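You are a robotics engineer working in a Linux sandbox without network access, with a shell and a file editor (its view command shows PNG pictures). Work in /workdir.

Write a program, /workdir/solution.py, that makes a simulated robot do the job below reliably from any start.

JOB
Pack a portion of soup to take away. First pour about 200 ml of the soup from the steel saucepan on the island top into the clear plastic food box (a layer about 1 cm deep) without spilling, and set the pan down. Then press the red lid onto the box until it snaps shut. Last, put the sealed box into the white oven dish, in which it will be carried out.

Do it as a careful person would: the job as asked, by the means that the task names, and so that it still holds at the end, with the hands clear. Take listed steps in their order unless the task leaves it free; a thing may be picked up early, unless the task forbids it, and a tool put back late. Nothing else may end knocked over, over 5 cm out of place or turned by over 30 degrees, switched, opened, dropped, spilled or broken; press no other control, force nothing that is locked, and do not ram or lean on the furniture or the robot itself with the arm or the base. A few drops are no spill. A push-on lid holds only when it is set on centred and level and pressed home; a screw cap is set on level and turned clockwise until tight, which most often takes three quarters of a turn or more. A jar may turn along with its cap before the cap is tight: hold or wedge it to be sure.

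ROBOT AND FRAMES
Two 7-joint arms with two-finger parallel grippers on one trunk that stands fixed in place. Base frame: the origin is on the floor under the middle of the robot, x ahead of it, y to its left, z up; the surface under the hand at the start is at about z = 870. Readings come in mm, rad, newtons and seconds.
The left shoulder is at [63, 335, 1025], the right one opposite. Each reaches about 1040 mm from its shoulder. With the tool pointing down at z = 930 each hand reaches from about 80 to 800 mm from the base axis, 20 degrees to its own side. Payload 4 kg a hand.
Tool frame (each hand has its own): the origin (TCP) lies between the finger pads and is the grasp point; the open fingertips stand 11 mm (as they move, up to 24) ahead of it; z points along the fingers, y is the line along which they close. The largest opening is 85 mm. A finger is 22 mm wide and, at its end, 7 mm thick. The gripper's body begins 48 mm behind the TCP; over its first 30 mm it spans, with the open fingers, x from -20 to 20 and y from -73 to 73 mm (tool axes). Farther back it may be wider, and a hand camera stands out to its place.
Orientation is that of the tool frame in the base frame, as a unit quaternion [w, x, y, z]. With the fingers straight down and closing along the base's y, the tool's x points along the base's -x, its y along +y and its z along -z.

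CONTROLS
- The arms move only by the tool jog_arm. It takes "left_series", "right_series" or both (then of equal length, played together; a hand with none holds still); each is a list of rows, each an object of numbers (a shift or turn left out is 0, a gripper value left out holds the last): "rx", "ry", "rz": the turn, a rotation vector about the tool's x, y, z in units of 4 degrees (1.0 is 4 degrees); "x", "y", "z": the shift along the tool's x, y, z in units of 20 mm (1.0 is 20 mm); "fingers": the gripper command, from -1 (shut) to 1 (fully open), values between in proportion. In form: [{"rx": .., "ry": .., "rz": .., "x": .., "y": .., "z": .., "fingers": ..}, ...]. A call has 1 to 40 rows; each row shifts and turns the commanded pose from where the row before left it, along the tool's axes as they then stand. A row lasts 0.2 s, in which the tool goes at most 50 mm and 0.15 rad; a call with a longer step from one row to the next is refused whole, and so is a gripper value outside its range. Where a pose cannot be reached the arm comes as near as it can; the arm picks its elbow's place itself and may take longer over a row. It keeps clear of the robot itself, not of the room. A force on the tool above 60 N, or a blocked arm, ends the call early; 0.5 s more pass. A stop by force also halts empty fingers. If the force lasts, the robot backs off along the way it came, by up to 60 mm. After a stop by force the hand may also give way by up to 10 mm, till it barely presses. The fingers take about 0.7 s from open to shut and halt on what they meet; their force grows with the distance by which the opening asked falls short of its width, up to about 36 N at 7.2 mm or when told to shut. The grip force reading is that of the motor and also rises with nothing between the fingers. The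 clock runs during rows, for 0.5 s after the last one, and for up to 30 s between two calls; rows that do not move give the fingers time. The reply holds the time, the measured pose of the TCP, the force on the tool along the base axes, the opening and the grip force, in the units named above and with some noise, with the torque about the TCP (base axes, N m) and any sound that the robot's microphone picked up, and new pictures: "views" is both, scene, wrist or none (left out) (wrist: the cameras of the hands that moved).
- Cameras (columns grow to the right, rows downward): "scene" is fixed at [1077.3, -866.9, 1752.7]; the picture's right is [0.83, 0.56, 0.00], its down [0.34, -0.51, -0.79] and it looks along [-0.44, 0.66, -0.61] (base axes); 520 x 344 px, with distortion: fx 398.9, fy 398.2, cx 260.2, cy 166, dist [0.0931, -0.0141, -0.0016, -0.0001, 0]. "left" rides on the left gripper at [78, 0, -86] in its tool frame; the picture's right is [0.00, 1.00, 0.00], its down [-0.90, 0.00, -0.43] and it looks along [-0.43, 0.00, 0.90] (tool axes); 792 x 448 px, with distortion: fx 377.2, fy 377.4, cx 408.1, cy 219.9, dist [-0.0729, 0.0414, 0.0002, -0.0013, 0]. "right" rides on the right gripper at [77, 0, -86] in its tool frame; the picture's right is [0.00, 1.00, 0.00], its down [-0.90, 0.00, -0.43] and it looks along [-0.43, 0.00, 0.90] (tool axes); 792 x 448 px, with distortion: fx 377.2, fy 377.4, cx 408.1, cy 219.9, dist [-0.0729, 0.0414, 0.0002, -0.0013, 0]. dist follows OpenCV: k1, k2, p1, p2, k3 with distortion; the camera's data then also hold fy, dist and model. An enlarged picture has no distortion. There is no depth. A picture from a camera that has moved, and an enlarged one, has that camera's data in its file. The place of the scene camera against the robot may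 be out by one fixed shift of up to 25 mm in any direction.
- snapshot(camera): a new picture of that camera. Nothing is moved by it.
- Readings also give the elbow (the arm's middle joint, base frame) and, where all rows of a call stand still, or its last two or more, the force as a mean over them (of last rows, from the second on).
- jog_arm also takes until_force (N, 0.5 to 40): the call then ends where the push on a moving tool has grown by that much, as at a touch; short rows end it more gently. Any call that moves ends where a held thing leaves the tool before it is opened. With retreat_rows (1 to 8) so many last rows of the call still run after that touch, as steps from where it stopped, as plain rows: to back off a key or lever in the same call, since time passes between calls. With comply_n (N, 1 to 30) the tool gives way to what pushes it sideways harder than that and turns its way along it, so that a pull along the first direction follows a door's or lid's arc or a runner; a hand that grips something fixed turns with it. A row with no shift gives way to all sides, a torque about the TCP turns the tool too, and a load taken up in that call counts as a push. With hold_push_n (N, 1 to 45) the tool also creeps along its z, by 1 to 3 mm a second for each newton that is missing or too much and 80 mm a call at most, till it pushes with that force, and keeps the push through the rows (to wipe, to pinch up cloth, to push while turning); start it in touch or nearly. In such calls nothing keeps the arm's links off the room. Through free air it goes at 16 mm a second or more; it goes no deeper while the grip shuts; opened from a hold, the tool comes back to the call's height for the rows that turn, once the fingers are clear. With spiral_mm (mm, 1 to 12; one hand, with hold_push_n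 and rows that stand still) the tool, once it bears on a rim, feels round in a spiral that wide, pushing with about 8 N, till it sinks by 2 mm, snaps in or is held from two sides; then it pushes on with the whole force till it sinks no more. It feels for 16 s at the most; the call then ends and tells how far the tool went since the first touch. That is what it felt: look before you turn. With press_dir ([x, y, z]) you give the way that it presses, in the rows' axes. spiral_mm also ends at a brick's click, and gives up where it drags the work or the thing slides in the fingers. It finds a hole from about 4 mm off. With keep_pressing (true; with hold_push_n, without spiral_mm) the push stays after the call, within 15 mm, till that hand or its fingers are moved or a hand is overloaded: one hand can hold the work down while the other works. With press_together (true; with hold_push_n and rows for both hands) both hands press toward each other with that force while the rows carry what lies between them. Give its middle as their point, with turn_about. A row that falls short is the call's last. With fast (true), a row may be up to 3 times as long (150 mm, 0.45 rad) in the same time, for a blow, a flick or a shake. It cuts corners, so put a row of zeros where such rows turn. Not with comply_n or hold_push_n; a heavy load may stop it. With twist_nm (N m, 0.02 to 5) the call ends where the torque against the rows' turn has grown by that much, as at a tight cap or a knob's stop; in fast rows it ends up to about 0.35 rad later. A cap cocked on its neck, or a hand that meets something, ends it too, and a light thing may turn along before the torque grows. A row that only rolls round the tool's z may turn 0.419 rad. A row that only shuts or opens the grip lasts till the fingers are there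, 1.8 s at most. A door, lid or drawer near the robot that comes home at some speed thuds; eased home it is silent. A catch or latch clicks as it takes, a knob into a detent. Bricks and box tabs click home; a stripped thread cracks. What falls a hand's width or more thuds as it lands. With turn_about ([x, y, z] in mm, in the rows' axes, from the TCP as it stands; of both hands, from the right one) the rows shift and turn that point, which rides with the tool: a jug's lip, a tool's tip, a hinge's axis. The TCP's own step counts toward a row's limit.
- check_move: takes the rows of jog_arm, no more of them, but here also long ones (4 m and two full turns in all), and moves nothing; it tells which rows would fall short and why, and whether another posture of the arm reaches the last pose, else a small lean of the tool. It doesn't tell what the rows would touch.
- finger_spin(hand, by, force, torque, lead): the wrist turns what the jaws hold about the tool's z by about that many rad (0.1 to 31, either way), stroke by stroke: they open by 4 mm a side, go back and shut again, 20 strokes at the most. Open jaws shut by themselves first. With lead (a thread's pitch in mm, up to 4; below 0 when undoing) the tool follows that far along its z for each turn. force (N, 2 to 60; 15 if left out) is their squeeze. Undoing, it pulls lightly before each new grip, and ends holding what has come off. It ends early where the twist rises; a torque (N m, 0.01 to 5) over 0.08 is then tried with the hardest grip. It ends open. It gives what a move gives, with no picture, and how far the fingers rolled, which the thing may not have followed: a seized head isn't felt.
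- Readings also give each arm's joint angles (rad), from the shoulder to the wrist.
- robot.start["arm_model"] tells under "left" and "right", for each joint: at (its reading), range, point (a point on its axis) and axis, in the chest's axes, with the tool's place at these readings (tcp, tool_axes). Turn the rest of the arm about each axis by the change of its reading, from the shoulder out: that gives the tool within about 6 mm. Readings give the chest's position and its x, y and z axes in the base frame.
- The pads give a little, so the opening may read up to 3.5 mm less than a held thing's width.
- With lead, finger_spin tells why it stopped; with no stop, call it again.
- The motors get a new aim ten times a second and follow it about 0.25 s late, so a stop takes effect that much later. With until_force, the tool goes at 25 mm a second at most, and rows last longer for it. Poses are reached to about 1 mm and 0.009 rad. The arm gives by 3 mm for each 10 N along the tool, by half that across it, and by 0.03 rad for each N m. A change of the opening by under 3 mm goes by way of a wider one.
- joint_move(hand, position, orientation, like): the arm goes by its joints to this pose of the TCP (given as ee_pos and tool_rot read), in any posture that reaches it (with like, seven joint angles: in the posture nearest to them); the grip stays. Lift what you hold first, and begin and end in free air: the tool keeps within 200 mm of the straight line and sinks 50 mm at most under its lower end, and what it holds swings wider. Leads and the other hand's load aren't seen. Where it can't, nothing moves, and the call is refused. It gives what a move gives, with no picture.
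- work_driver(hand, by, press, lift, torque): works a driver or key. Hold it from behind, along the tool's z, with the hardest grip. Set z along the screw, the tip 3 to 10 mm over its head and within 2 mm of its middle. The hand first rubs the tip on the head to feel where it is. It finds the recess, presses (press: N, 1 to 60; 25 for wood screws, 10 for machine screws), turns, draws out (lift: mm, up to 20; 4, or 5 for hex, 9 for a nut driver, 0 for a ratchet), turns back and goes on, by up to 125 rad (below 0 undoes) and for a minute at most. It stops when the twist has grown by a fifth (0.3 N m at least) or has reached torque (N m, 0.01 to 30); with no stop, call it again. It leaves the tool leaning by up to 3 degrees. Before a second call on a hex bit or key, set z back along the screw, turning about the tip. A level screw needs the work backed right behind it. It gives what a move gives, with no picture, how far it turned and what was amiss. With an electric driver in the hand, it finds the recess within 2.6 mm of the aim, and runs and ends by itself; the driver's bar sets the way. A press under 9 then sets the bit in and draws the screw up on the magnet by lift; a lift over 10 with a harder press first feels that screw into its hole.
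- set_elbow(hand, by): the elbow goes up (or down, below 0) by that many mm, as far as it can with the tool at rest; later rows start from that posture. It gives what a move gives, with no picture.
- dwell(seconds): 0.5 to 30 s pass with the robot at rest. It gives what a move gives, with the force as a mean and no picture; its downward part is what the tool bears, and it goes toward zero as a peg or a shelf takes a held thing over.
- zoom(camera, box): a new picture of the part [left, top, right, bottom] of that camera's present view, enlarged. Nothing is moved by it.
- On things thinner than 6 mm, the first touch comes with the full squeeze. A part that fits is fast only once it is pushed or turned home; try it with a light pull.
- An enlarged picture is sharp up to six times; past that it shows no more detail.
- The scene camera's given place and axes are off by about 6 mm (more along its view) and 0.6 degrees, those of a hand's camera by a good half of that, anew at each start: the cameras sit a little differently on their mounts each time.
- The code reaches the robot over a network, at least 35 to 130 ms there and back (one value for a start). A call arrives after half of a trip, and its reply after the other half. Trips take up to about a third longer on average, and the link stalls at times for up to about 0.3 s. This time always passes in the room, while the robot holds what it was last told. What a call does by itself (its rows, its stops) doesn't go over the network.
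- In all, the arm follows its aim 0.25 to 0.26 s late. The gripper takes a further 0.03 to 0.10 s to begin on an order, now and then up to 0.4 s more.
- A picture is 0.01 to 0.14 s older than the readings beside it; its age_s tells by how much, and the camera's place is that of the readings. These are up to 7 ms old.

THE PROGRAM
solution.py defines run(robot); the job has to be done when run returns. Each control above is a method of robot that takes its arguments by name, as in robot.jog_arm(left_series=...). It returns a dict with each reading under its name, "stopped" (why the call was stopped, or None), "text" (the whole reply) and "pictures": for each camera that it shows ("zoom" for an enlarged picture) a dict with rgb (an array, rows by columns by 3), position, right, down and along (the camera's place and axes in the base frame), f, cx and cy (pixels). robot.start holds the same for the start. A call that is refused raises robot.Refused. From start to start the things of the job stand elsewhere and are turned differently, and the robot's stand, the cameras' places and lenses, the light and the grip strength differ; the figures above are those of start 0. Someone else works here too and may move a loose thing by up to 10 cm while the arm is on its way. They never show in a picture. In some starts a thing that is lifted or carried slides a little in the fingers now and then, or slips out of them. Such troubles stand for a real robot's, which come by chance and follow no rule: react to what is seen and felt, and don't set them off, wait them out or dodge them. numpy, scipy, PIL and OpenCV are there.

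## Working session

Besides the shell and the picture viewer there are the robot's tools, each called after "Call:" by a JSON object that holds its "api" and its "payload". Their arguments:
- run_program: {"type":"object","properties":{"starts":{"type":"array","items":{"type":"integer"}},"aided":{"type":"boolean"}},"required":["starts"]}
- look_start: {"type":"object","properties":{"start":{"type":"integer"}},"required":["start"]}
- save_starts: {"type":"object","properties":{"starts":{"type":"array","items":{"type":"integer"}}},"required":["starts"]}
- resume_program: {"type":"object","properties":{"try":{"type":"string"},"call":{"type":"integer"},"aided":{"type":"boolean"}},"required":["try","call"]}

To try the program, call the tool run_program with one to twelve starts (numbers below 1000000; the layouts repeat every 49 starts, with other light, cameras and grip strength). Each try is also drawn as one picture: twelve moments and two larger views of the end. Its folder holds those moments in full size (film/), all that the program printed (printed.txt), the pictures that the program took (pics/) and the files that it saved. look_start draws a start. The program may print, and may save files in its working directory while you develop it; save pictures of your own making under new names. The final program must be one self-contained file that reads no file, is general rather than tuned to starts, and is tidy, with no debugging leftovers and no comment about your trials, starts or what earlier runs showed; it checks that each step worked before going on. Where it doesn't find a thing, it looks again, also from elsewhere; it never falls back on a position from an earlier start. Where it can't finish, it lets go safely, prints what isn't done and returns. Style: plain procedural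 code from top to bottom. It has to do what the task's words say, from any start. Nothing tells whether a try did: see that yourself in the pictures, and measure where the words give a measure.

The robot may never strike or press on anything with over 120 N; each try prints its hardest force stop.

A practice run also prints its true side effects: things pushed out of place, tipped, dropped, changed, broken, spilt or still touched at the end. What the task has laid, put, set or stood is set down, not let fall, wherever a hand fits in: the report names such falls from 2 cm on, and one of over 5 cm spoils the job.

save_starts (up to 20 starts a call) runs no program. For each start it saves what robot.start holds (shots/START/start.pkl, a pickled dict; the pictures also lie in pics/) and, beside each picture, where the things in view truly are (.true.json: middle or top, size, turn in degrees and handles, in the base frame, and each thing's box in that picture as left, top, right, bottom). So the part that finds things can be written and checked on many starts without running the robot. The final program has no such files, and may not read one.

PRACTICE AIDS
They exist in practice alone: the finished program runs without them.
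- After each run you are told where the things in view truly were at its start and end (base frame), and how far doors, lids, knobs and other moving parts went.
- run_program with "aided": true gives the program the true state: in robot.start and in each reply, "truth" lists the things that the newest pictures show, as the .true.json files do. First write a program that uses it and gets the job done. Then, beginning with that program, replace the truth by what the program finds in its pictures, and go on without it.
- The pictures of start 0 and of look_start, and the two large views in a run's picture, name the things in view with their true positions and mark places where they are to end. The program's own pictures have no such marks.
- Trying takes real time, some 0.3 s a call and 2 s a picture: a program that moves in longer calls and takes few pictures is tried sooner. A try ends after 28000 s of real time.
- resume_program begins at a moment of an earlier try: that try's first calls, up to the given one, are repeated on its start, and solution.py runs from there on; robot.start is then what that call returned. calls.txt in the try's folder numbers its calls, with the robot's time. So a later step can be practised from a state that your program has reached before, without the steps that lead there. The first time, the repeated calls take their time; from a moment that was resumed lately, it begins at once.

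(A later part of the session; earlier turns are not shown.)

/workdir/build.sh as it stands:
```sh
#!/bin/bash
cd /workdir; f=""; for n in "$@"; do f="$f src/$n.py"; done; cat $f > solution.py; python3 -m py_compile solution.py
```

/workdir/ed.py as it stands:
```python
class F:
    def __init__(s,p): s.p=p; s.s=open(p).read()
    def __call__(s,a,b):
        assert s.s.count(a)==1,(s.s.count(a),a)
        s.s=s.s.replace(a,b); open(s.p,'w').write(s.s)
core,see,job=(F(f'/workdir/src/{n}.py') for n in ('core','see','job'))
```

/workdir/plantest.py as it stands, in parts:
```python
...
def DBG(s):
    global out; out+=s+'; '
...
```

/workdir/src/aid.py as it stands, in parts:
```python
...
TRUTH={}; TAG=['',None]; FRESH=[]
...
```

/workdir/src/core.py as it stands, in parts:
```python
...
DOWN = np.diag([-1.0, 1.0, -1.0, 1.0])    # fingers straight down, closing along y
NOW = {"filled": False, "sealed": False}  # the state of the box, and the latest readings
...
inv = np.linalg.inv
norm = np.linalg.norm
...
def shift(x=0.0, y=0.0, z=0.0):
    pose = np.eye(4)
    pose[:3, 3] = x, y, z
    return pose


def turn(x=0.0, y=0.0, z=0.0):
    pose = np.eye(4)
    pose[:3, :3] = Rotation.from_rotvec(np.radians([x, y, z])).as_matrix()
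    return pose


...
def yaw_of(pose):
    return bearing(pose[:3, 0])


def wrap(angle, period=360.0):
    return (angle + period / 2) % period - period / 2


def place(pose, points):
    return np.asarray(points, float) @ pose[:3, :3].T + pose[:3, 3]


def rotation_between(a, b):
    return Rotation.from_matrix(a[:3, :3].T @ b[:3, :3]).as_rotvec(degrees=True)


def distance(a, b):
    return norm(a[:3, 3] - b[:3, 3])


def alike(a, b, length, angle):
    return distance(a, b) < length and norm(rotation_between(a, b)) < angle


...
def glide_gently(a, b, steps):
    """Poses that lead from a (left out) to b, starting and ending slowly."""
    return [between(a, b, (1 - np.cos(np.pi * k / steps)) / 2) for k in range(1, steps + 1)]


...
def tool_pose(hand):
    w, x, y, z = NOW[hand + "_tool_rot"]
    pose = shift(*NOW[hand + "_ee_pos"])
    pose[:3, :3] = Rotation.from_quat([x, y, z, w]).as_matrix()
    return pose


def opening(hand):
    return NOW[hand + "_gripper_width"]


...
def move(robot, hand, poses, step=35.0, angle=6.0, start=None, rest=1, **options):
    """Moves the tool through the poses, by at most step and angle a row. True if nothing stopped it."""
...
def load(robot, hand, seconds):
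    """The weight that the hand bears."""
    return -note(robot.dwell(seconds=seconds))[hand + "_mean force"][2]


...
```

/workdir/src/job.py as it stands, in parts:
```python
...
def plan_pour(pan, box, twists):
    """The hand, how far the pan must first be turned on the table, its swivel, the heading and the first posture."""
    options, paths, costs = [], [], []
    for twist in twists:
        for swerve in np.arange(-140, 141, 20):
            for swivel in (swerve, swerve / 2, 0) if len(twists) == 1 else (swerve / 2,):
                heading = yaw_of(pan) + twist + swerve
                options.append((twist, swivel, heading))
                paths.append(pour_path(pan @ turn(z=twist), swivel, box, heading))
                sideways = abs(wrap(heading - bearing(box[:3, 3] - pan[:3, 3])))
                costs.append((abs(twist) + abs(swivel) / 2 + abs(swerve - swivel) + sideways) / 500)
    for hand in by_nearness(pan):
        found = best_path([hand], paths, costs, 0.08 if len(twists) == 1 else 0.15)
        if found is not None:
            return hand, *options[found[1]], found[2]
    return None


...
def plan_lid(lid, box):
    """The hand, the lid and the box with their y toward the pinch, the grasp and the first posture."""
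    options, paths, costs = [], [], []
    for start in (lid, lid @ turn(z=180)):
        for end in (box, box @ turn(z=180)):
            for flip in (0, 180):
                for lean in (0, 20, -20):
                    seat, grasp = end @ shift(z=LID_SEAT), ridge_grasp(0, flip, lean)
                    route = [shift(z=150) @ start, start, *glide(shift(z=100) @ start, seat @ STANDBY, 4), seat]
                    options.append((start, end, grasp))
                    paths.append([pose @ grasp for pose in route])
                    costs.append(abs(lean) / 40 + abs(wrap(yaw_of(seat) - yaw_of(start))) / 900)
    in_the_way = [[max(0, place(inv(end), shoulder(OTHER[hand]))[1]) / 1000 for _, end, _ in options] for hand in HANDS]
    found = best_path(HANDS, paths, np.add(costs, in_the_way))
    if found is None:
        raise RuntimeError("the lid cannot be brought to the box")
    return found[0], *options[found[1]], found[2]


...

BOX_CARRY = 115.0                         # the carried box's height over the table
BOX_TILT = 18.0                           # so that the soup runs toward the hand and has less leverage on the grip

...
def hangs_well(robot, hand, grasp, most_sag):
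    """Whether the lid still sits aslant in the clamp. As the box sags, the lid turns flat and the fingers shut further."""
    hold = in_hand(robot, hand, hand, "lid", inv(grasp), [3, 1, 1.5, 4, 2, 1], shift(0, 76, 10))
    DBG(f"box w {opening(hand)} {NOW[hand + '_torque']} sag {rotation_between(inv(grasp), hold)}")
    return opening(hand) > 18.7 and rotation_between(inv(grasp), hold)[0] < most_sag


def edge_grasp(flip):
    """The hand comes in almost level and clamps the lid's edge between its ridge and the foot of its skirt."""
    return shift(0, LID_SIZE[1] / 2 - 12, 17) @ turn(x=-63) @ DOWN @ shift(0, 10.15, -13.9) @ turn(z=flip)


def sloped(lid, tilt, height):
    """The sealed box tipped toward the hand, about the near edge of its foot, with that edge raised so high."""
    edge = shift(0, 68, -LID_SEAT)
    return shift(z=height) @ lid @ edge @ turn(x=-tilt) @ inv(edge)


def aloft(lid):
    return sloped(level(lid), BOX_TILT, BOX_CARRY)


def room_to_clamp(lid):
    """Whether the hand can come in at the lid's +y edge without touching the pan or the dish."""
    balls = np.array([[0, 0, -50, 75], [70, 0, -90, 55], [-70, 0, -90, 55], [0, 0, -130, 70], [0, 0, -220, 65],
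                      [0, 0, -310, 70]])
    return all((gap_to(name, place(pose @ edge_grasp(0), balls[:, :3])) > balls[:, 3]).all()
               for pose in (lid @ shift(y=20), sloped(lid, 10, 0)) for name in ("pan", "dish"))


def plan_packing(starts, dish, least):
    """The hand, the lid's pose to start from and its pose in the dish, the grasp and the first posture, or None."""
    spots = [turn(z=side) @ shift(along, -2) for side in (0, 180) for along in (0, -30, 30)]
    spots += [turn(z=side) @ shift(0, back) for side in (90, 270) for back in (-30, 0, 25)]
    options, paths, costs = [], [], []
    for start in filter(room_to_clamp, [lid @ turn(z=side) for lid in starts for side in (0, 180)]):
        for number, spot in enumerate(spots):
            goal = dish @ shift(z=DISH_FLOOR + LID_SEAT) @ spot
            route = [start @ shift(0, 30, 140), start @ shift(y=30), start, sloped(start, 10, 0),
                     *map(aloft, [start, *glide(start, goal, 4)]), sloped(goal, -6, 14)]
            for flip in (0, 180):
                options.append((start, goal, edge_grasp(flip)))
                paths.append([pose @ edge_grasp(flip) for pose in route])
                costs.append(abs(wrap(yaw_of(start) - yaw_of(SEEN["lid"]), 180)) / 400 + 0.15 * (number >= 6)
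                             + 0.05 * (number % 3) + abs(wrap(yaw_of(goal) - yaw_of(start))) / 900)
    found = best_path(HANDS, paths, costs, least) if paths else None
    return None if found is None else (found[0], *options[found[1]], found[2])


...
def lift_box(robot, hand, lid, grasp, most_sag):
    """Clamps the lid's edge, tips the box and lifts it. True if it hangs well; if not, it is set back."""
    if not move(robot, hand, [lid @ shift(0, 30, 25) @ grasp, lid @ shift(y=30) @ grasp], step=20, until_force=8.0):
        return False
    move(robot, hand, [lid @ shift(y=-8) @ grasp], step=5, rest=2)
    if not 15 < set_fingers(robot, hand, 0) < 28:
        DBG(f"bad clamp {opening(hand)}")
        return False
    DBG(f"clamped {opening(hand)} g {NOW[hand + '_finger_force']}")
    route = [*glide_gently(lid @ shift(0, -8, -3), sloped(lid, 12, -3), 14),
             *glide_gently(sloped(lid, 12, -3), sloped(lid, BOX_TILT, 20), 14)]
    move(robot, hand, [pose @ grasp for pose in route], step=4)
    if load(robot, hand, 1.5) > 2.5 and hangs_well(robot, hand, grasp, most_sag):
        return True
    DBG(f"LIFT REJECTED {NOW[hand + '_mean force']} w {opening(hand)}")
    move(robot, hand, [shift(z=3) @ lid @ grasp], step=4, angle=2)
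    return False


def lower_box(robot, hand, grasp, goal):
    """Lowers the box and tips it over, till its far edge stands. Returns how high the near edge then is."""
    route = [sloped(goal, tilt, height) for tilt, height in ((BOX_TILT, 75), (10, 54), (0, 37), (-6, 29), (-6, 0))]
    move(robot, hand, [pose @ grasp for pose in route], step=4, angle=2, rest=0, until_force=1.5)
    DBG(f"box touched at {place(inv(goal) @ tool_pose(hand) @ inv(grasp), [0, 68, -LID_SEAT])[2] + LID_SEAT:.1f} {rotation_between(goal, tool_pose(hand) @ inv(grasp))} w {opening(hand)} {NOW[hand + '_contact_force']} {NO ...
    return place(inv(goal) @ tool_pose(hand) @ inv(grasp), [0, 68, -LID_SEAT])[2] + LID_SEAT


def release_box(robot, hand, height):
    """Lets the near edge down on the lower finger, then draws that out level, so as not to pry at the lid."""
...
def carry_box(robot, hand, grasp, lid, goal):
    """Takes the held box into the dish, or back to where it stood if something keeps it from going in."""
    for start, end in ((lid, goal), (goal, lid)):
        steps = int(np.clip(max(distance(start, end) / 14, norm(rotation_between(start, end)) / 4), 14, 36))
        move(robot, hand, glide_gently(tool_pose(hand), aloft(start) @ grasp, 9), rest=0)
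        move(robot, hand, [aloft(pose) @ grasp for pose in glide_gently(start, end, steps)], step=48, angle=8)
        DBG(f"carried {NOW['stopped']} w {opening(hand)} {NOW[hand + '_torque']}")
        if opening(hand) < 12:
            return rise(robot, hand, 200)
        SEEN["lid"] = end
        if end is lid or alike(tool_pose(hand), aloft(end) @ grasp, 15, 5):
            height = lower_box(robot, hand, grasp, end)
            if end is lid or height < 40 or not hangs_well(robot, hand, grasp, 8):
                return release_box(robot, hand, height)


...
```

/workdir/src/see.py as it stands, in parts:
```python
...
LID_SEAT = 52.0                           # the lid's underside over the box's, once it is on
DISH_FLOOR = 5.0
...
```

View /workdir/view/a.png

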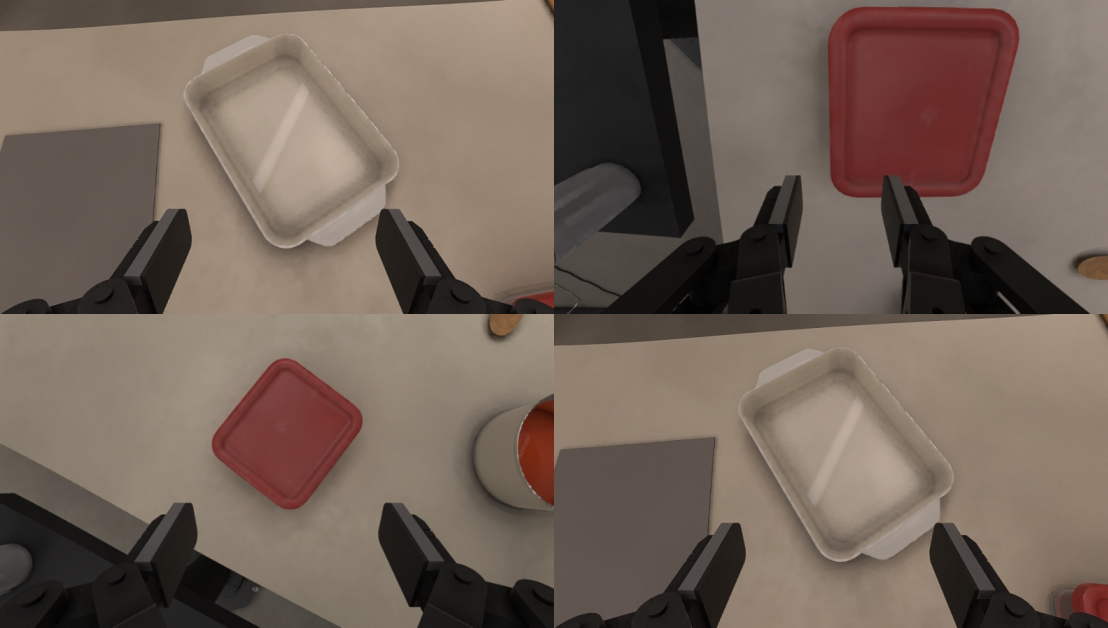

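```bash
cd /workdir && cat > summ.py <<'E'
import sys,glob,re
for f in sorted(glob.glob(f'runs/{sys.argv[1]}*/dbg.txt')):
    out=[]
    for l in open(f):
        for pat,fmt in [(r'twist pan by (\S+)','twist{}'),(r'draw box','draw'),(r'pan touched at (\S+)','P'),(r'pan w ([0-7]\.\d) ','PANLOST'),(r'hold pan change','panslid'),(r'BOX MOVED','MOVED'),(r'dosed (\S+)','dose {}'),
          (r'lid pinched (\w)\w+ w (\S+)','L{}{}'),(r'lid height (\S+)','h{}'),(r'pressed to \S+ F .*, (\S+)\]','press{}'),(r'HEARD (\w+)','{}'),(r'arrange box (\[.*\]) twist (\S+)','arr{}{}'),(r'NONE','NONE'),(r'refused','REF'),
          (r'clamped (\S+) g (\S+)','C{} g{}'),(r'bad clamp','BADCLAMP'),(r'box w (\S+) .* sag \[ *(\S+)','w{} sag{}'),(r'LIFT REJ','REJ'),(r'carried (\S+)','car:{}'),(r'box touched at (\S+) .* w (\S+)','T{} w{}'),(r'hand on rim','rim'),(r'in dish (\[.*?\])','in{}')]:
            m=re.search(pat,l)
            if m: out.append(fmt.format(*m.groups()))
    print(f.split('/')[1].replace('_start','s'),re.sub(' +',' ',' '.join(out)).replace('[0. 0.]','').replace(' car:None',''))
E
python3 summ.py 052; grep "carried" runs/052_start22/dbg.txt
```

```text
052s21 draw P panslid P dose 1.89 LT12.1 h53.3 snap press14.6 arr-30 C20.6 g22.8 w20.0 sag0.8 T47.1 w16.9 w16.9 sag0. rim in[32.8 -4.3 53.7]
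052s22 draw draw P dose 2.07 LT12.0 h52.9 snap press12.2 arr75 C20.3 g22.1 w20.0 sag1.6 pop car:stopped
052s27 twist-60 P dose 2.01 LT11.9 h52.8 snap press16.4 arr75 C20.7 g25.9 w20.7 sag-0.7 T14.5 w19.8 rim in[-39.1 -6.4 54.7]
052s34 draw twist-20 P dose 1.88 LT11.9 press35.4 LT0.0 press27.1 LT12.1 h52.9 snap press17.4 arr-45 C20.2 g29.9 w20.1 sag0.1 T16.1 w20.1 in[40.4 -0.8 53.9]
052s36 twist-60 P dose 2.00 LT12.1 h52.7 snap press14.5 C20.2 g23.2 w20.2 sag-2.7 T10.3 w20.2 rim in[ 5.8 -7.9 54.2]
052s37 twist-140 P dose 2.06 LT11.9 h52.6 snap press14.5 C19.9 g23.1 w20.1 sag-0.9 T14.8 w20.1 rim in[-24.2 -6.6 54.2]
052s39 twist-120 P dose 2.22 LT12.1 h52.9 snap press14.3 C20.3 g34.7 w19.8 sag-0.2 T13.7 w19.8 rim in[17.5 -2. 55. ]
052s40 P dose 1.87 LT12.1 h53.5 snap press13.4 C20.6 g25.8 w20.6 sag-1.9 T10.2 w20.6 rim in[36.4 -9.8 56.8]
052s41 P dose 1.98 LT12.0 h52.8 snap press14.3 C20.2 g31.1 w20.1 sag0. T18.8 w20.1 rim in[-35.9 -4.2 55.2]
052s42 P dose 2.11 LT12.2 h52.8 snap press13.5 arr90 C20.2 g23.8 w20.0 sag1. T38.2 w18.5 rim in[-29.5 -5.8 56.6]
052s43 twist-140 P dose 2.15 LT12.4 h52.9 snap press14.2 C20.4 g31.3 w20.4 sag-1.2 T11.3 w20.4 rim in[19.8 -4.5 55.1]
052s46 P dose 2.12 LT12.0 REF h52.9 snap press16.5 arr60 C20.2 g39.1 w20.2 sag-1.7 T10.5 w20.2 rim in[ 4.9 -10.4 54.2]
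420s carried stopped in row 28 (left hand): the held thing left the tool; the commanded pose is now the measured one w 0.0 [-0.01, 0.02, 0.0]
```

```bash
cd /workdir && cat src/x5.py; cat runs/049_start21/printed.txt | tail -40 | cut -c1-250
```

```text
def eg(alpha, flip=0, short=False, dz=0):
    w = (12*np.sin(np.radians(alpha)) + (29 if short else 17)*np.cos(np.radians(alpha)))
    return shift(0, LID_SIZE[0 if short else 1] / 2 - 12, 17+dz) @ turn(x=alpha-90) @ DOWN @ shift(0, w/2, -13.9) @ turn(z=flip)

def lid_true(robot, near):
    robot.snapshot(camera='right')
    return true_pose('lid', near), TRUTH['lid']['tilt']

def trial(robot, lid, alpha, push, dz, two, flip, short=False):
    g = eg(alpha, flip, short, dz)
    set_fingers(robot, 'right', 55 if short else 45)
    move(robot, 'right', [lid @ shift(0, 30, 25) @ g, lid @ shift(y=30) @ g], step=20)
    q = turn(z=90) if short else np.eye(4)
    lid = lid_true(robot, lid @ inv(q))[0] @ q
    move(robot, 'right', [lid @ shift(y=30) @ g, lid @ shift(y=-push) @ g], step=5, rest=2)
    if two:
        set_fingers(robot, 'right', 37 if short else 26)
        move(robot, 'right', [lid @ shift(y=-push-two) @ g], step=2, rest=2)
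    w = set_fingers(robot, 'right', 0); gf = NOW['right_finger_force']
    base = tool_pose('right')
    l1, t1 = lid_true(robot, lid @ inv(q)); l1 = l1 @ q
    move(robot, 'right', [shift(z=40) @ base], step=5)
    w0 = load(robot, 'right', 2)
    top = shift(*place(l1, [0, 0, LID_PANEL + 40 + 24])) @ turn(z=90) @ DOWN
    move(robot, 'left', [shift(z=60) @ top, shift(z=5) @ top], step=20)
    out = []
    for k in range(9):
        move(robot, 'left', [shift(z=5 - 2 * (k + 1)) @ top], step=2, rest=7)
        out.append(f"{NOW['left_mean force'][2] + w0:.1f}/{norm(NOW['right_torque']):.2f}")
    DBG(f"T a {alpha} push {push} dz {dz} two {two} flip {flip} short {short}: w {w} g {gf} tcp {(inv(l1) @ base)[:3, 3]} tilt {t1} w0 {w0:.2f} | {' '.join(out)} w {opening('right')}")
    move(robot, 'left', [shift(z=90) @ top], step=20)
    move(robot, 'right', [shift(z=3) @ base], step=5)
    release_box(robot, 'right')
    return level(l1)

def run(robot):
    robot = Spy(robot)
    note(robot.start)
    for hand in HANDS:
        MOUNTS[hand] = inv(tool_pose(hand)) @ camera_pose(robot.start["pictures"][hand])
    box = find(robot, 'box')
    grasps = [turn(z=side) @ shift(0, BOX_SIZE[side % 180 == 0] / 2 - 4, BOX_SIZE[2] + 8) @ turn(z=flip) @ DOWN
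              for side in (0, 90, 180, 270) for flip in (0, 180)]
    yaw = yaw_of(box) + wrap(-yaw_of(box), 180)
    slide(robot, 'box', box, standing(470, -130, yaw), grasps)
    seal_box(robot)
    lid = level(find(robot, 'lid'))
    if lid[1, 1] > 0: lid = lid @ turn(z=180)
    park(robot, 'left'); set_fingers(robot, 'left', 0)
    found = best_path(['right'], [[lid @ shift(0, 30, 140) @ eg(27, f), lid @ eg(27, f), lid @ eg(12, f), lid @ shift(y=-120) @ eg(27, f)] for f in (0, 180)], [0, 0])
    flip = (0, 180)[found[1]]
    travel(robot, 'right', lid @ shift(0, 30, 140) @ eg(27, flip), found[2])
    travel(robot, 'left', shift(*place(lid, [0, -60, 220])) @ turn(z=90) @ DOWN)
    for v in [(27, 8, 0, 0), (27, 16, 2, 0), (27, 8, -3, 0), (27, 8, 0, 5), (20, 8, 0, 0), (12, 8, 0, 0), (33, 8, 0, 0), (27, 2, 0, 0), (40, 8, 0, 0), (33, 8, 0, 5)]:
        lid = trial(robot, lid, *v, flip)
        if not NOW['sealed']: break
96s    hold lid change [-5.  -2.7  2.1] [-2.2  0.2  0.4] #10 err [-5.1 -1.9  2.3] rot [ 2.2  4.7 -0.2]
104s lid height 52.1 tcp 959.7
125s press from 959.1
128s HEARD snap
128s pressed to 957.4 F [-3.4, -2.1, 14.2]
135s   view right az 0 station (80, 400) cost 0.00
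135s     cand lid s 0.63 q 0.58 [ 481.2 -110.2  868.7]
135s     cand lid s 0.63 q 0.58 [ 438.7 -110.5  870.5]
135s     cand lid s 0.90 q 0.84 [ 451.6 -115.2  915.8]
135s found lid [ 451.6 -115.2  915.8] 0 #11 err [-1.4  4.8 -4.7] rot [-0.3 -0.   0.1]
183s T a 27 push 8 dz 0 two 0 flip 0 short False: w 20.5 g 22.9 tcp [ 0.2 89.  11.9] tilt 3 w0 1.83 | 1.8/0.16 1.9/0.14 1.8/0.17 3.4/0.33 3.9/0.35 4.7/0.38 3.8/0.30 3.1/0.28 2.8/0.20 w 19.6
191s hand on rim
195s released F [-0.4, 0.2, -0.2] None
234s T a 27 push 16 dz 2 two 0 flip 0 short False: w 20.6 g 22.4 tcp [ 1.4 89.4 15.2] tilt 0 w0 1.69 | 1.7/0.15 1.7/0.15 1.7/0.16 2.9/0.25 3.4/0.30 3.9/0.35 2.4/0.13 2.8/0.26 3.0/0.21 w 19.4
242s hand on rim
246s released F [0.0, -0.7, 1.2] None
284s T a 27 push 8 dz -3 two 0 flip 0 short False: w 20.0 g 22.6 tcp [-0.3 88.7 11.3] tilt 3 w0 1.67 | 1.8/0.17 1.5/0.13 1.6/0.15 1.6/0.16 2.0/0.21 3.7/0.38 3.7/0.31 3.7/0.28 3.7/0.32 w 19.8
292s hand on rim
296s released F [0.5, 0.4, 0.3] None
337s T a 27 push 8 dz 0 two 5 flip 0 short False: w 20.2 g 22.6 tcp [-0.5 89.  12. ] tilt 2 w0 1.58 | 1.7/0.14 1.2/0.15 1.8/0.16 2.9/0.28 3.9/0.34 3.6/0.32 3.5/0.29 3.4/0.30 2.7/0.22 w 19.5
344s hand on rim
348s released F [0.1, 1.5, 1.3] None
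386s T a 20 push 8 dz 0 two 0 flip 0 short False: w 20.0 g 23.0 tcp [ 0.2 91.7  9.9] tilt 3 w0 1.68 | 1.7/0.16 1.8/0.15 1.5/0.15 1.8/0.20 2.3/0.23 3.0/0.25 2.1/0.16 3.8/0.33 4.2/0.35 w 19.2
394s hand on rim
398s released F [0.2, 0.4, -0.6] None
436s T a 12 push 8 dz 0 two 0 flip 0 short False: w 18.4 g 22.3 tcp [-0.4 95.3 12.6] tilt 0 w0 1.69 | 1.7/0.14 1.5/0.16 1.9/0.15 1.6/0.16 1.7/0.15 1.5/0.16 1.6/0.15 1.5/0.13 2.0/0.22 w 16.8
443s hand on rim
448s released F [0.1, 0.2, 0.2] None
486s T a 33 push 8 dz 0 two 0 flip 0 short False: w 21.5 g 23.3 tcp [ 1.  86.7 16.2] tilt 0 w0 1.68 | 1.7/0.13 1.7/0.15 1.7/0.13 1.8/0.16 2.4/0.15 3.4/0.29 4.0/0.33 3.8/0.29 3.6/0.31 w 20.1
493s hand on rim
498s released F [0.3, -0.2, 1.8] None
536s T a 27 push 2 dz 0 two 0 flip 0 short False: w 20.4 g 22.8 tcp [-0.5 89.3 12. ] tilt 3 w0 1.70 | 1.6/0.13 1.8/0.13 2.0/0.19 3.7/0.36 4.2/0.34 4.1/0.32 3.6/0.30 3.3/0.27 3.2/0.28 w 19.6
543s hand on rim
548s released F [0.3, 1.1, 3.0] None
586s T a 40 push 8 dz 0 two 0 flip 0 short False: w 24.9 g 23.0 tcp [ 0.5 83.5 17.8] tilt 0 w0 1.55 | 1.6/0.11 1.6/0.18 1.6/0.16 1.7/0.17 1.5/0.16 1.6/0.14 1.3/0.16 1.4/0.17 1.5/0.13 w 20.5
594s hand on rim
598s released F [0.7, -0.2, 1.3] None
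639s T a 33 push 8 dz 0 two 5 flip 0 short False: w 21.3 g 22.2 tcp [-0.7 87.  16.4] tilt 0 w0 1.74 | 1.8/0.16 1.5/0.17 1.6/0.15 1.8/0.15 1.5/0.16 3.5/0.28 4.7/0.32 3.1/0.22 3.2/0.25 w 20.1
646s hand on rim
650s released F [-0.3, 1.3, 3.0] None
```

```bash
cd /workdir && export MALLOC_TRIM_THRESHOLD_=1000000000 MALLOC_MMAP_THRESHOLD_=1000000000 OMP_NUM_THREADS=1 OPENBLAS_NUM_THREADS=1 && python3 - <<'E'
from ed import *
job('''BOX_CARRY = 115.0                         # the carried box's height over the table
BOX_TILT = 18.0   ''','''BOX_CARRY = 130.0                         # the carried box's height over the table
BOX_TILT = 26.0   ''')
job('''def room_to_clamp(lid):
    """Whether the hand can come in at the lid's +y edge without touching the pan or the dish."""''','''def room_to_clamp(lid, others=("pan", "dish")):
    """Whether the hand can be at the lid's +y edge without touching the other things."""''')
job('''sloped(lid, 10, 0)) for name in ("pan", "dish"))''','''sloped(lid, 12, 0)) for name in others)''')
job('''    options, paths, costs = [], [], []
    for start in filter(room_to_clamp,''','''    goals = [dish @ shift(z=DISH_FLOOR + LID_SEAT) @ spot for spot in spots]
    options, paths, costs = [], [], []
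    for start in filter(room_to_clamp,''')
job('''        for number, spot in enumerate(spots):
            goal = dish @ shift(z=DISH_FLOOR + LID_SEAT) @ spot
            route = [start @ shift(0, 30, 140), start @ shift(y=30), start, sloped(start, 10, 0),''','''        for number, goal in enumerate(goals):
            route = [start @ shift(0, 30, 140), start @ shift(y=30), start, sloped(start, 10, 0),''')
job('''            for flip in (0, 180):
                options.append((start, goal, edge_grasp(flip)))''','''            for flip in (0, 180) if room_to_clamp(goal, ["pan"]) else ():
                options.append((start, goal, edge_grasp(flip)))''')
job('''    route = [*glide_gently(lid @ shift(0, -8, -3), sloped(lid, 12, -3), 14),
             *glide_gently(sloped(lid, 12, -3), sloped(lid, BOX_TILT, 20), 14)]
    move(robot, hand, [pose @ grasp for pose in route], step=4)
    if load(robot, hand, 1.5) > 2.5 and hangs_well(robot, hand, grasp, most_sag):
        return True
    DBG(f"LIFT REJECTED {NOW[hand + '_mean force']} w {opening(hand)}")
''','''    leaning = sloped(lid, 12, -3)
    route = glide_gently(lid @ shift(0, -8, -3), leaning, 14) + glide_gently(leaning, sloped(lid, 21, 25), 10)
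    move(robot, hand, [pose @ grasp for pose in route], rest=0)
    if NOW["sealed"] and hangs_well(robot, hand, grasp, most_sag):
        return True
    DBG(f"LIFT REJECTED w {opening(hand)}")
''')
job('''((BOX_TILT, 75), (10, 54), (0, 37)''','''((10, 54), (0, 37)''')
job('''        steps = int(np.clip(max(distance(start, end) / 14, norm(rotation_between(start, end)) / 4), 14, 36))
        move(robot, hand, glide_gently(tool_pose(hand), aloft(start) @ grasp, 9), rest=0)
        move(robot, hand, [aloft(pose) @ grasp for pose in glide_gently(start, end, steps)], step=48, angle=8)
''','''        steps = int(np.clip(max(distance(start, end) / 25, norm(rotation_between(start, end)) / 5), 10, 26))
        route = [*glide_gently(tool_pose(hand) @ inv(grasp), aloft(start), 8), *map(aloft, glide_gently(start, end, steps)),
                 *glide_gently(aloft(end), sloped(end, 20, 80), 6)]
        move(robot, hand, [pose @ grasp for pose in route], step=48, angle=8.4, rest=0)
''')
job('''alike(tool_pose(hand), aloft(end) @ grasp, 15, 5)''','''alike(tool_pose(hand), route[-1] @ grasp, 15, 5)''')
E
cat > src/x6.py <<'E'

ROUND=[0]
_carry=carry_box
def report(robot,hand,grasp,what):
    TAG[:]='x',None; robot.snapshot(camera=hand); t=TRUTH['lid']; nom=tool_pose(hand)@inv(grasp)
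    DBG(f"X {what}: sag {np.degrees(np.arcsin(-nom[2,1]))-t['tilt']:.1f} centre {place(inv(nom),t['centre'])-[0,0,8.5]} yaw {wrap(t['yaw']-yaw_of(nom),180):.1f} w {opening(hand)} T {norm(NOW[hand+'_torque']):.2f}")
    return opening(hand)>18
def carry_box(robot,hand,grasp,lid,goal):
    ROUND[0]+=1
    if ROUND[0]>2: return _carry(robot,hand,grasp,lid,goal)
    ok=report(robot,hand,grasp,'lifted')
    if ROUND[0]==1:
        for tilt,n in ((18,4),(12,2),(6,2),(0,1)):
            if ok: move(robot,hand,[sloped(lid,tilt,25)@grasp],angle=1.5)
            for _ in range(n):
                if ok: load(robot,hand,4); ok=report(robot,hand,grasp,f'tilt {tilt}')
    else:
        far=lid@shift(0,-40)@turn(z=20)
        for _ in range(5):
            if ok:
                move(robot,hand,[sloped(p,18,25)@grasp for p in glide_gently(lid,far,8)+glide_gently(far,lid,8)]); ok=report(robot,hand,grasp,'swung')
    move(robot, hand, [shift(z=3) @ lid @ grasp], step=4, angle=2)
    release_box(robot,hand,5)
E
./build.sh core see job aid; (python3 plantest.py a > /tmp/a.txt & python3 plantest.py m > /tmp/b.txt; wait); grep -iE "error|imposs|cannot|no hand|Trace|FAIL" /tmp/a.txt /tmp/b.txt ; cat /tmp/a.txt /tmp/b.txt | wc -l; grep -c "arrange box" /tmp/a.txt; grep -c "arrange box \[0. 0" /tmp/a.txt; ./build.sh core see job aid x6
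```

```text
98
35
35
```

Call:
{"api": "run_program", "payload": {"starts": [22,42], "aided": true}}

```text
start 22: the program ran to its end; ended at 532 s after 238 calls; force stops 0; side effects: none; picture: runs/053_start22/film.png
truly, at the start (base frame, mm): saucepan middle [636.0, -491.0, 919.0], turned -155.0 degrees; food box middle [681.0, -57.0, 900.0], turned 95.0 degrees; oven dish middle [881.0, 260.0, 900.0], turned -152.0 degrees; lid middle [390.0, 220.0, 883.0], turned 180.0 degrees
truly, at the end (base frame, mm): saucepan middle [641.0, -491.0, 919.0], turned -154.0 degrees; food box middle [854.0, 251.0, 906.0], turned -152.0 degrees; oven dish middle [881.0, 260.0, 900.0], turned -152.0 degrees
cpu 23.889470893

start 42: the program ran to its end; ended at 472 s after 224 calls; force stops 0; side effects: none; picture: runs/053_start42/film.png
truly, at the start (base frame, mm): saucepan middle [549.0, -334.0, 919.0], turned 164.0 degrees; food box middle [395.0, -1.0, 900.0], turned 77.0 degrees; oven dish middle [810.0, 185.0, 900.0], turned -39.0 degrees; lid middle [390.0, 270.0, 883.0], turned 180.0 degrees
truly, at the end (base frame, mm): saucepan middle [548.0, -338.0, 919.0], turned 165.0 degrees; food box middle [833.0, 172.0, 906.0], turned -129.0 degrees; oven dish middle [810.0, 185.0, 900.0], turned -39.0 degrees
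cpu 19.837932697
```

```bash
cd /workdir && python3 summ.py 053; grep -h " X " runs/053*/dbg.txt
```

```text
053s22 draw P dose 1.90 LT12.0 h53.0 snap press13.8 arr75 C20.3 g21.4 w19.9 sag2.1 rim C20.2 g21.8 w20.2 sag2.2 rim C19.9 g22.3 w19.9 sag0.6 T46.5 w17.2 w17.2 sag0. rim in[-26.4 4.5 55.9]
053s42 P dose 1.98 LT11.8 h52.7 snap press13.8 arr90 C20.2 g23.4 w20.0 sag2.3 rim C20.4 g23.6 w20.4 sag-1.5 C20.4 g23.7 w20.0 sag2.3 T44.3 w17.8 w17.8 sag0. rim in[-27.5 -5.9 56.3]
350s X lifted: sag 1.8 centre [ 4.7 -2.2 -4.5] yaw -0.6 w 19.9 T 0.31
356s X tilt 18: sag 2.3 centre [ 5.1 -2.8 -4.4] yaw -0.4 w 19.9 T 0.28
360s X tilt 18: sag 2.3 centre [ 5.1 -2.8 -4.4] yaw -0.4 w 19.9 T 0.29
366s X tilt 18: sag 2.3 centre [ 5.1 -2.5 -5.3] yaw -0.4 w 19.9 T 0.29
370s X tilt 18: sag 2.3 centre [ 5.1 -2.5 -5.3] yaw -0.4 w 19.9 T 0.29
377s X tilt 12: sag 2.7 centre [ 5.1 -2.1 -5.7] yaw -0.5 w 19.9 T 0.32
382s X tilt 12: sag 2.7 centre [ 5.3 -2.1 -5.7] yaw -0.4 w 19.9 T 0.28
388s X tilt 6: sag -2.6 centre [  6.1  -3.9 -26. ] yaw -0.2 w 17.8 T 0.34
440s X lifted: sag 1.8 centre [ 5.3 -2.3 -4. ] yaw -0.8 w 20.2 T 0.30
444s X swung: sag 10.4 centre [  5.7  -0.2 -37.9] yaw 0.3 w 16.9 T 0.27
285s X lifted: sag 1.6 centre [ 0.3 -2.9 -3.4] yaw -0.7 w 20.0 T 0.28
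292s X tilt 18: sag 2.0 centre [ 0.9 -2.9 -4.6] yaw -0.4 w 20.0 T 0.33
296s X tilt 18: sag 2.0 centre [ 0.9 -2.9 -4.6] yaw -0.4 w 20.0 T 0.25
301s X tilt 18: sag 2.0 centre [ 0.9 -2.9 -4.6] yaw -0.4 w 20.0 T 0.27
306s X tilt 18: sag 2.0 centre [ 0.9 -3.  -4.5] yaw -0.4 w 20.0 T 0.30
312s X tilt 12: sag 2.1 centre [ 1.3 -2.7 -4.3] yaw -0.5 w 20.0 T 0.30
317s X tilt 12: sag 2.1 centre [ 1.3 -2.7 -4.3] yaw -0.5 w 20.0 T 0.34
323s X tilt 6: sag -2.5 centre [  0.8  -2.8 -23.6] yaw -0.3 w 18.5 T 0.09
328s X tilt 6: sag -2.5 centre [  0.8  -2.8 -23.6] yaw -0.3 w 18.5 T 0.10
334s X tilt 0: sag -9.6 centre [  1.   -5.7 -16.7] yaw -0.6 w 18.8 T 0.26
375s X lifted: sag -1.6 centre [ 1.1 -1.6  1.8] yaw -0.4 w 20.4 T 0.25
380s X swung: sag -1.9 centre [ 1.1 -2.   0.9] yaw -0.0 w 20.4 T 0.31
384s X swung: sag -1.9 centre [ 1.2 -1.2  1.1] yaw -0.3 w 20.4 T 0.28
388s X swung: sag -1.1 centre [ 1.6 -1.9  0.8] yaw 0.3 w 20.4 T 0.34
392s X swung: sag -0.8 centre [ 1.  -1.9  0.4] yaw -0.3 w 20.4 T 0.29
396s X swung: sag -1.1 centre [ 2.  -2.4 -0.1] yaw -0.2 w 19.9 T 0.27
```

```bash
cd /workdir && export MALLOC_TRIM_THRESHOLD_=1000000000 MALLOC_MMAP_THRESHOLD_=1000000000 OMP_NUM_THREADS=1 OPENBLAS_NUM_THREADS=1 && python3 - <<'E'
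from ed import *
job('turn(x=-63) @ DOWN @ shift(0, 10.15, -13.9)','turn(x=-58.5) @ DOWN @ shift(0, 10.4, -13.9)')
job('BOX_TILT = 26.0','BOX_TILT = 28.0')
job('BOX_CARRY = 130.0','BOX_CARRY = 125.0')
job('sloped(lid, 12, 0)) for name in others','sloped(lid, 16, 0)) for name in others')
job('start, sloped(start, 10, 0),','start, sloped(start, 14, 0),')
job('sloped(goal, -6, 14)]','sloped(goal, -4, 14)]')
job('leaning = sloped(lid, 12, -3)','leaning = sloped(lid, 16, -3)')
job('leaning, 14) + glide_gently(leaning, sloped(lid, 21, 25), 10)','leaning, 20) + glide_gently(leaning, sloped(lid, 25, 25), 16)')
job('''    move(robot, hand, [pose @ grasp for pose in route], rest=0)
    if NOW["sealed"]''','''    move(robot, hand, [pose @ grasp for pose in route])
    if NOW["sealed"]''')
job('((10, 54), (0, 37), (-6, 29), (-6, 0))','((23, 78), (13, 54), (3, 37), (-4, 29), (-4, 0))')
job('''        steps = int(np.clip(max(distance(start, end) / 25, norm(rotation_between(start, end)) / 5), 10, 26))
        route = [*glide_gently(tool_pose(hand) @ inv(grasp), aloft(start), 8), *map(aloft, glide_gently(start, end, steps)),
                 *glide_gently(aloft(end), sloped(end, 20, 80), 6)]
        move(robot, hand, [pose @ grasp for pose in route], step=48, angle=8.4, rest=0)
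''','''        steps = int(np.clip(max(distance(start, end) / 14, norm(rotation_between(start, end)) / 3), 16, 39))
        move(robot, hand, glide_gently(tool_pose(hand), aloft(start) @ grasp, 14))
        move(robot, hand, [aloft(pose) @ grasp for pose in glide_gently(start, end, steps)], step=48, angle=8)
''')
job('alike(tool_pose(hand), route[-1] @ grasp, 15, 5)','alike(tool_pose(hand), aloft(end) @ grasp, 15, 5)')
job('2.5 + attempt / 2','5.5 + attempt / 2')
E
./build.sh core see job aid; (python3 plantest.py a > /tmp/a.txt & python3 plantest.py m > /tmp/b.txt; wait); grep -iE "error|imposs|cannot|no hand|Trace|FAIL" /tmp/a.txt /tmp/b.txt ; cat /tmp/a.txt /tmp/b.txt | wc -l; grep -c "arrange box" /tmp/a.txt
```

```text
98
35
```

Call:
{"api": "run_program", "payload": {"starts": [22,42,21,47,48,50,54,58,59,62,63,65], "aided": true}}

```text
start 22: the program ran to its end; ended at 479 s after 211 calls; force stops 0; side effects: none; picture: runs/054_start22/film.png
truly, at the start (base frame, mm): saucepan middle [636.0, -491.0, 919.0], turned -155.0 degrees; food box middle [681.0, -57.0, 900.0], turned 95.0 degrees; oven dish middle [881.0, 260.0, 900.0], turned -152.0 degrees; lid middle [390.0, 220.0, 883.0], turned 180.0 degrees
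truly, at the end (base frame, mm): saucepan middle [642.0, -492.0, 919.0], turned -153.0 degrees; food box middle [857.0, 249.0, 906.0], turned 28.0 degrees; oven dish middle [881.0, 260.0, 900.0], turned -152.0 degrees
cpu 26.519381317

start 42: the program ran to its end; ended at 327 s after 145 calls; force stops 0; side effects: none; picture: runs/054_start42/film.png
truly, at the start (base frame, mm): saucepan middle [549.0, -334.0, 919.0], turned 164.0 degrees; food box middle [395.0, -1.0, 900.0], turned 77.0 degrees; oven dish middle [810.0, 185.0, 900.0], turned -39.0 degrees; lid middle [390.0, 270.0, 883.0], turned 180.0 degrees
truly, at the end (base frame, mm): saucepan middle [549.0, -339.0, 919.0], turned 165.0 degrees; food box middle [837.0, 171.0, 906.0], turned -129.0 degrees; oven dish middle [810.0, 185.0, 900.0], turned -39.0 degrees
cpu 15.135754880999999

start 21: the program ran to its end; ended at 382 s after 170 calls; force stops 0; side effects: none; picture: runs/054_start21/film.png
truly, at the start (base frame, mm): saucepan middle [570.0, -653.0, 919.0], turned -154.0 degrees; food box middle [741.0, -214.0, 900.0], turned -180.0 degrees; oven dish middle [726.0, 125.0, 900.0], turned 83.0 degrees; lid middle [440.0, 270.0, 883.0], turned 180.0 degrees
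truly, at the end (base frame, mm): saucepan middle [577.0, -647.0, 919.0], turned -153.0 degrees; food box middle [735.0, 158.0, 906.0], turned 173.0 degrees; oven dish middle [726.0, 125.0, 900.0], turned 83.0 degrees
cpu 20.010151556

start 47: the program ran to its end; ended at 307 s after 144 calls; force stops 0; side effects: none; picture: runs/054_start47/film.png
truly, at the start (base frame, mm): saucepan middle [536.0, -384.0, 919.0], turned -122.0 degrees; food box middle [471.0, -65.0, 900.0], turned 164.0 degrees; oven dish middle [882.0, 125.0, 900.0], turned 36.0 degrees; lid middle [390.0, 220.0, 883.0], turned 180.0 degrees
truly, at the end (base frame, mm): saucepan middle [576.0, -379.0, 919.0], turned -90.0 degrees; food box middle [891.0, 128.0, 906.0], turned -144.0 degrees; oven dish middle [882.0, 125.0, 900.0], turned 36.0 degrees
cpu 12.978000474

start 48: the program ran to its end; ended at 415 s after 165 calls; force stops 0; side effects: none; picture: runs/054_start48/film.png
truly, at the start (base frame, mm): saucepan middle [740.0, -583.0, 919.0], turned -18.0 degrees; food box middle [440.0, -13.0, 900.0], turned 87.0 degrees; oven dish middle [844.0, -82.0, 900.0], turned 150.0 degrees; lid middle [390.0, 270.0, 883.0], turned 180.0 degrees
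truly, at the end (base frame, mm): saucepan middle [601.0, -500.0, 919.0], turned 140.0 degrees; food box middle [823.0, -62.0, 906.0], turned -30.0 degrees; oven dish middle [844.0, -82.0, 900.0], turned 150.0 degrees
cpu 15.282321916

start 50: the program ran to its end; ended at 352 s after 159 calls; force stops 0; side effects: none; picture: runs/054_start50/film.png
truly, at the start (base frame, mm): saucepan middle [504.0, -523.0, 919.0], turned -64.0 degrees; food box middle [355.0, -144.0, 900.0], turned 74.0 degrees; oven dish middle [843.0, -1.0, 900.0], turned -54.0 degrees; lid middle [340.0, 220.0, 883.0], turned 180.0 degrees
truly, at the end (base frame, mm): saucepan middle [500.0, -515.0, 919.0], turned -75.0 degrees; food box middle [862.0, -19.0, 906.0], turned -144.0 degrees; oven dish middle [843.0, -1.0, 900.0], turned -54.0 degrees
cpu 16.672603886

start 54: the program ran to its end; ended at 372 s after 162 calls; force stops 0; side effects: none; picture: runs/054_start54/film.png
truly, at the start (base frame, mm): saucepan middle [516.0, -492.0, 919.0], turned -66.0 degrees; food box middle [438.0, -155.0, 900.0], turned 73.0 degrees; oven dish middle [894.0, 33.0, 900.0], turned 29.0 degrees; lid middle [390.0, 320.0, 883.0], turned 180.0 degrees
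truly, at the end (base frame, mm): saucepan middle [489.0, -507.0, 919.0], turned -92.0 degrees; food box middle [904.0, 33.0, 906.0], turned 28.0 degrees; oven dish middle [894.0, 33.0, 900.0], turned 29.0 degrees
cpu 17.927472847999997

start 58: the program ran to its end; ended at 323 s after 141 calls; force stops 0; side effects: none; picture: runs/054_start58/film.png
truly, at the start (base frame, mm): saucepan middle [474.0, -566.0, 919.0], turned -136.0 degrees; food box middle [430.0, -157.0, 900.0], turned 125.0 degrees; oven dish middle [789.0, 47.0, 900.0], turned -77.0 degrees; lid middle [390.0, 220.0, 883.0], turned 180.0 degrees
truly, at the end (base frame, mm): saucepan middle [482.0, -565.0, 919.0], turned -134.0 degrees; food box middle [800.0, 20.0, 906.0], turned -168.0 degrees; oven dish middle [789.0, 47.0, 900.0], turned -77.0 degrees
cpu 13.717502035

start 59: the program ran to its end; ended at 454 s after 204 calls; force stops 0; side effects: none; picture: runs/054_start59/film.png
truly, at the start (base frame, mm): saucepan middle [532.0, -401.0, 919.0], turned -54.0 degrees; food box middle [499.0, 44.0, 900.0], turned 79.0 degrees; oven dish middle [974.0, 101.0, 900.0], turned 6.0 degrees; lid middle [440.0, 270.0, 883.0], turned 180.0 degrees
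truly, at the end (base frame, mm): saucepan middle [518.0, -412.0, 919.0], turned -58.0 degrees; food box middle [1003.0, 106.0, 906.0], turned 95.0 degrees; oven dish middle [974.0, 101.0, 900.0], turned 6.0 degrees
cpu 20.189614837

start 62: the program ran to its end; ended at 327 s after 141 calls; force stops 0; side effects: none; picture: runs/054_start62/film.png
truly, at the start (base frame, mm): saucepan middle [417.0, -298.0, 919.0], turned 95.0 degrees; food box middle [375.0, 27.0, 900.0], turned -101.0 degrees; oven dish middle [856.0, 42.0, 900.0], turned -1.0 degrees; lid middle [340.0, 270.0, 883.0], turned 180.0 degrees
truly, at the end (base frame, mm): saucepan middle [417.0, -300.0, 919.0], turned 94.0 degrees; food box middle [883.0, 55.0, 908.0], turned 88.0 degrees; oven dish middle [856.0, 42.0, 900.0], turned -1.0 degrees
cpu 13.336714839

start 63: the program ran to its end; ended at 367 s after 159 calls; force stops 0; side effects: none; picture: runs/054_start63/film.png
truly, at the start (base frame, mm): saucepan middle [481.0, -392.0, 919.0], turned -36.0 degrees; food box middle [541.0, -50.0, 900.0], turned -114.0 degrees; oven dish middle [956.0, 104.0, 900.0], turned -131.0 degrees; lid middle [390.0, 270.0, 883.0], turned 180.0 degrees
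truly, at the end (base frame, mm): saucepan middle [440.0, -416.0, 919.0], turned -73.0 degrees; food box middle [964.0, 99.0, 906.0], turned -131.0 degrees; oven dish middle [956.0, 104.0, 900.0], turned -131.0 degrees
cpu 15.663822112999998

start 65: the program ran to its end; ended at 317 s after 137 calls; force stops 0; side effects: none; picture: runs/054_start65/film.png
truly, at the start (base frame, mm): saucepan middle [611.0, 227.0, 919.0], turned -156.0 degrees; food box middle [346.0, 353.0, 900.0], turned -52.0 degrees; oven dish middle [534.0, 901.0, 900.0], turned 22.0 degrees; lid middle [120.0, 502.0, 883.0], turned -135.0 degrees
truly, at the end (base frame, mm): saucepan middle [640.0, 197.0, 919.0], turned -125.0 degrees; food box middle [561.0, 916.0, 906.0], turned 112.0 degrees; oven dish middle [534.0, 901.0, 900.0], turned 22.0 degrees
cpu 14.018783833999999
```

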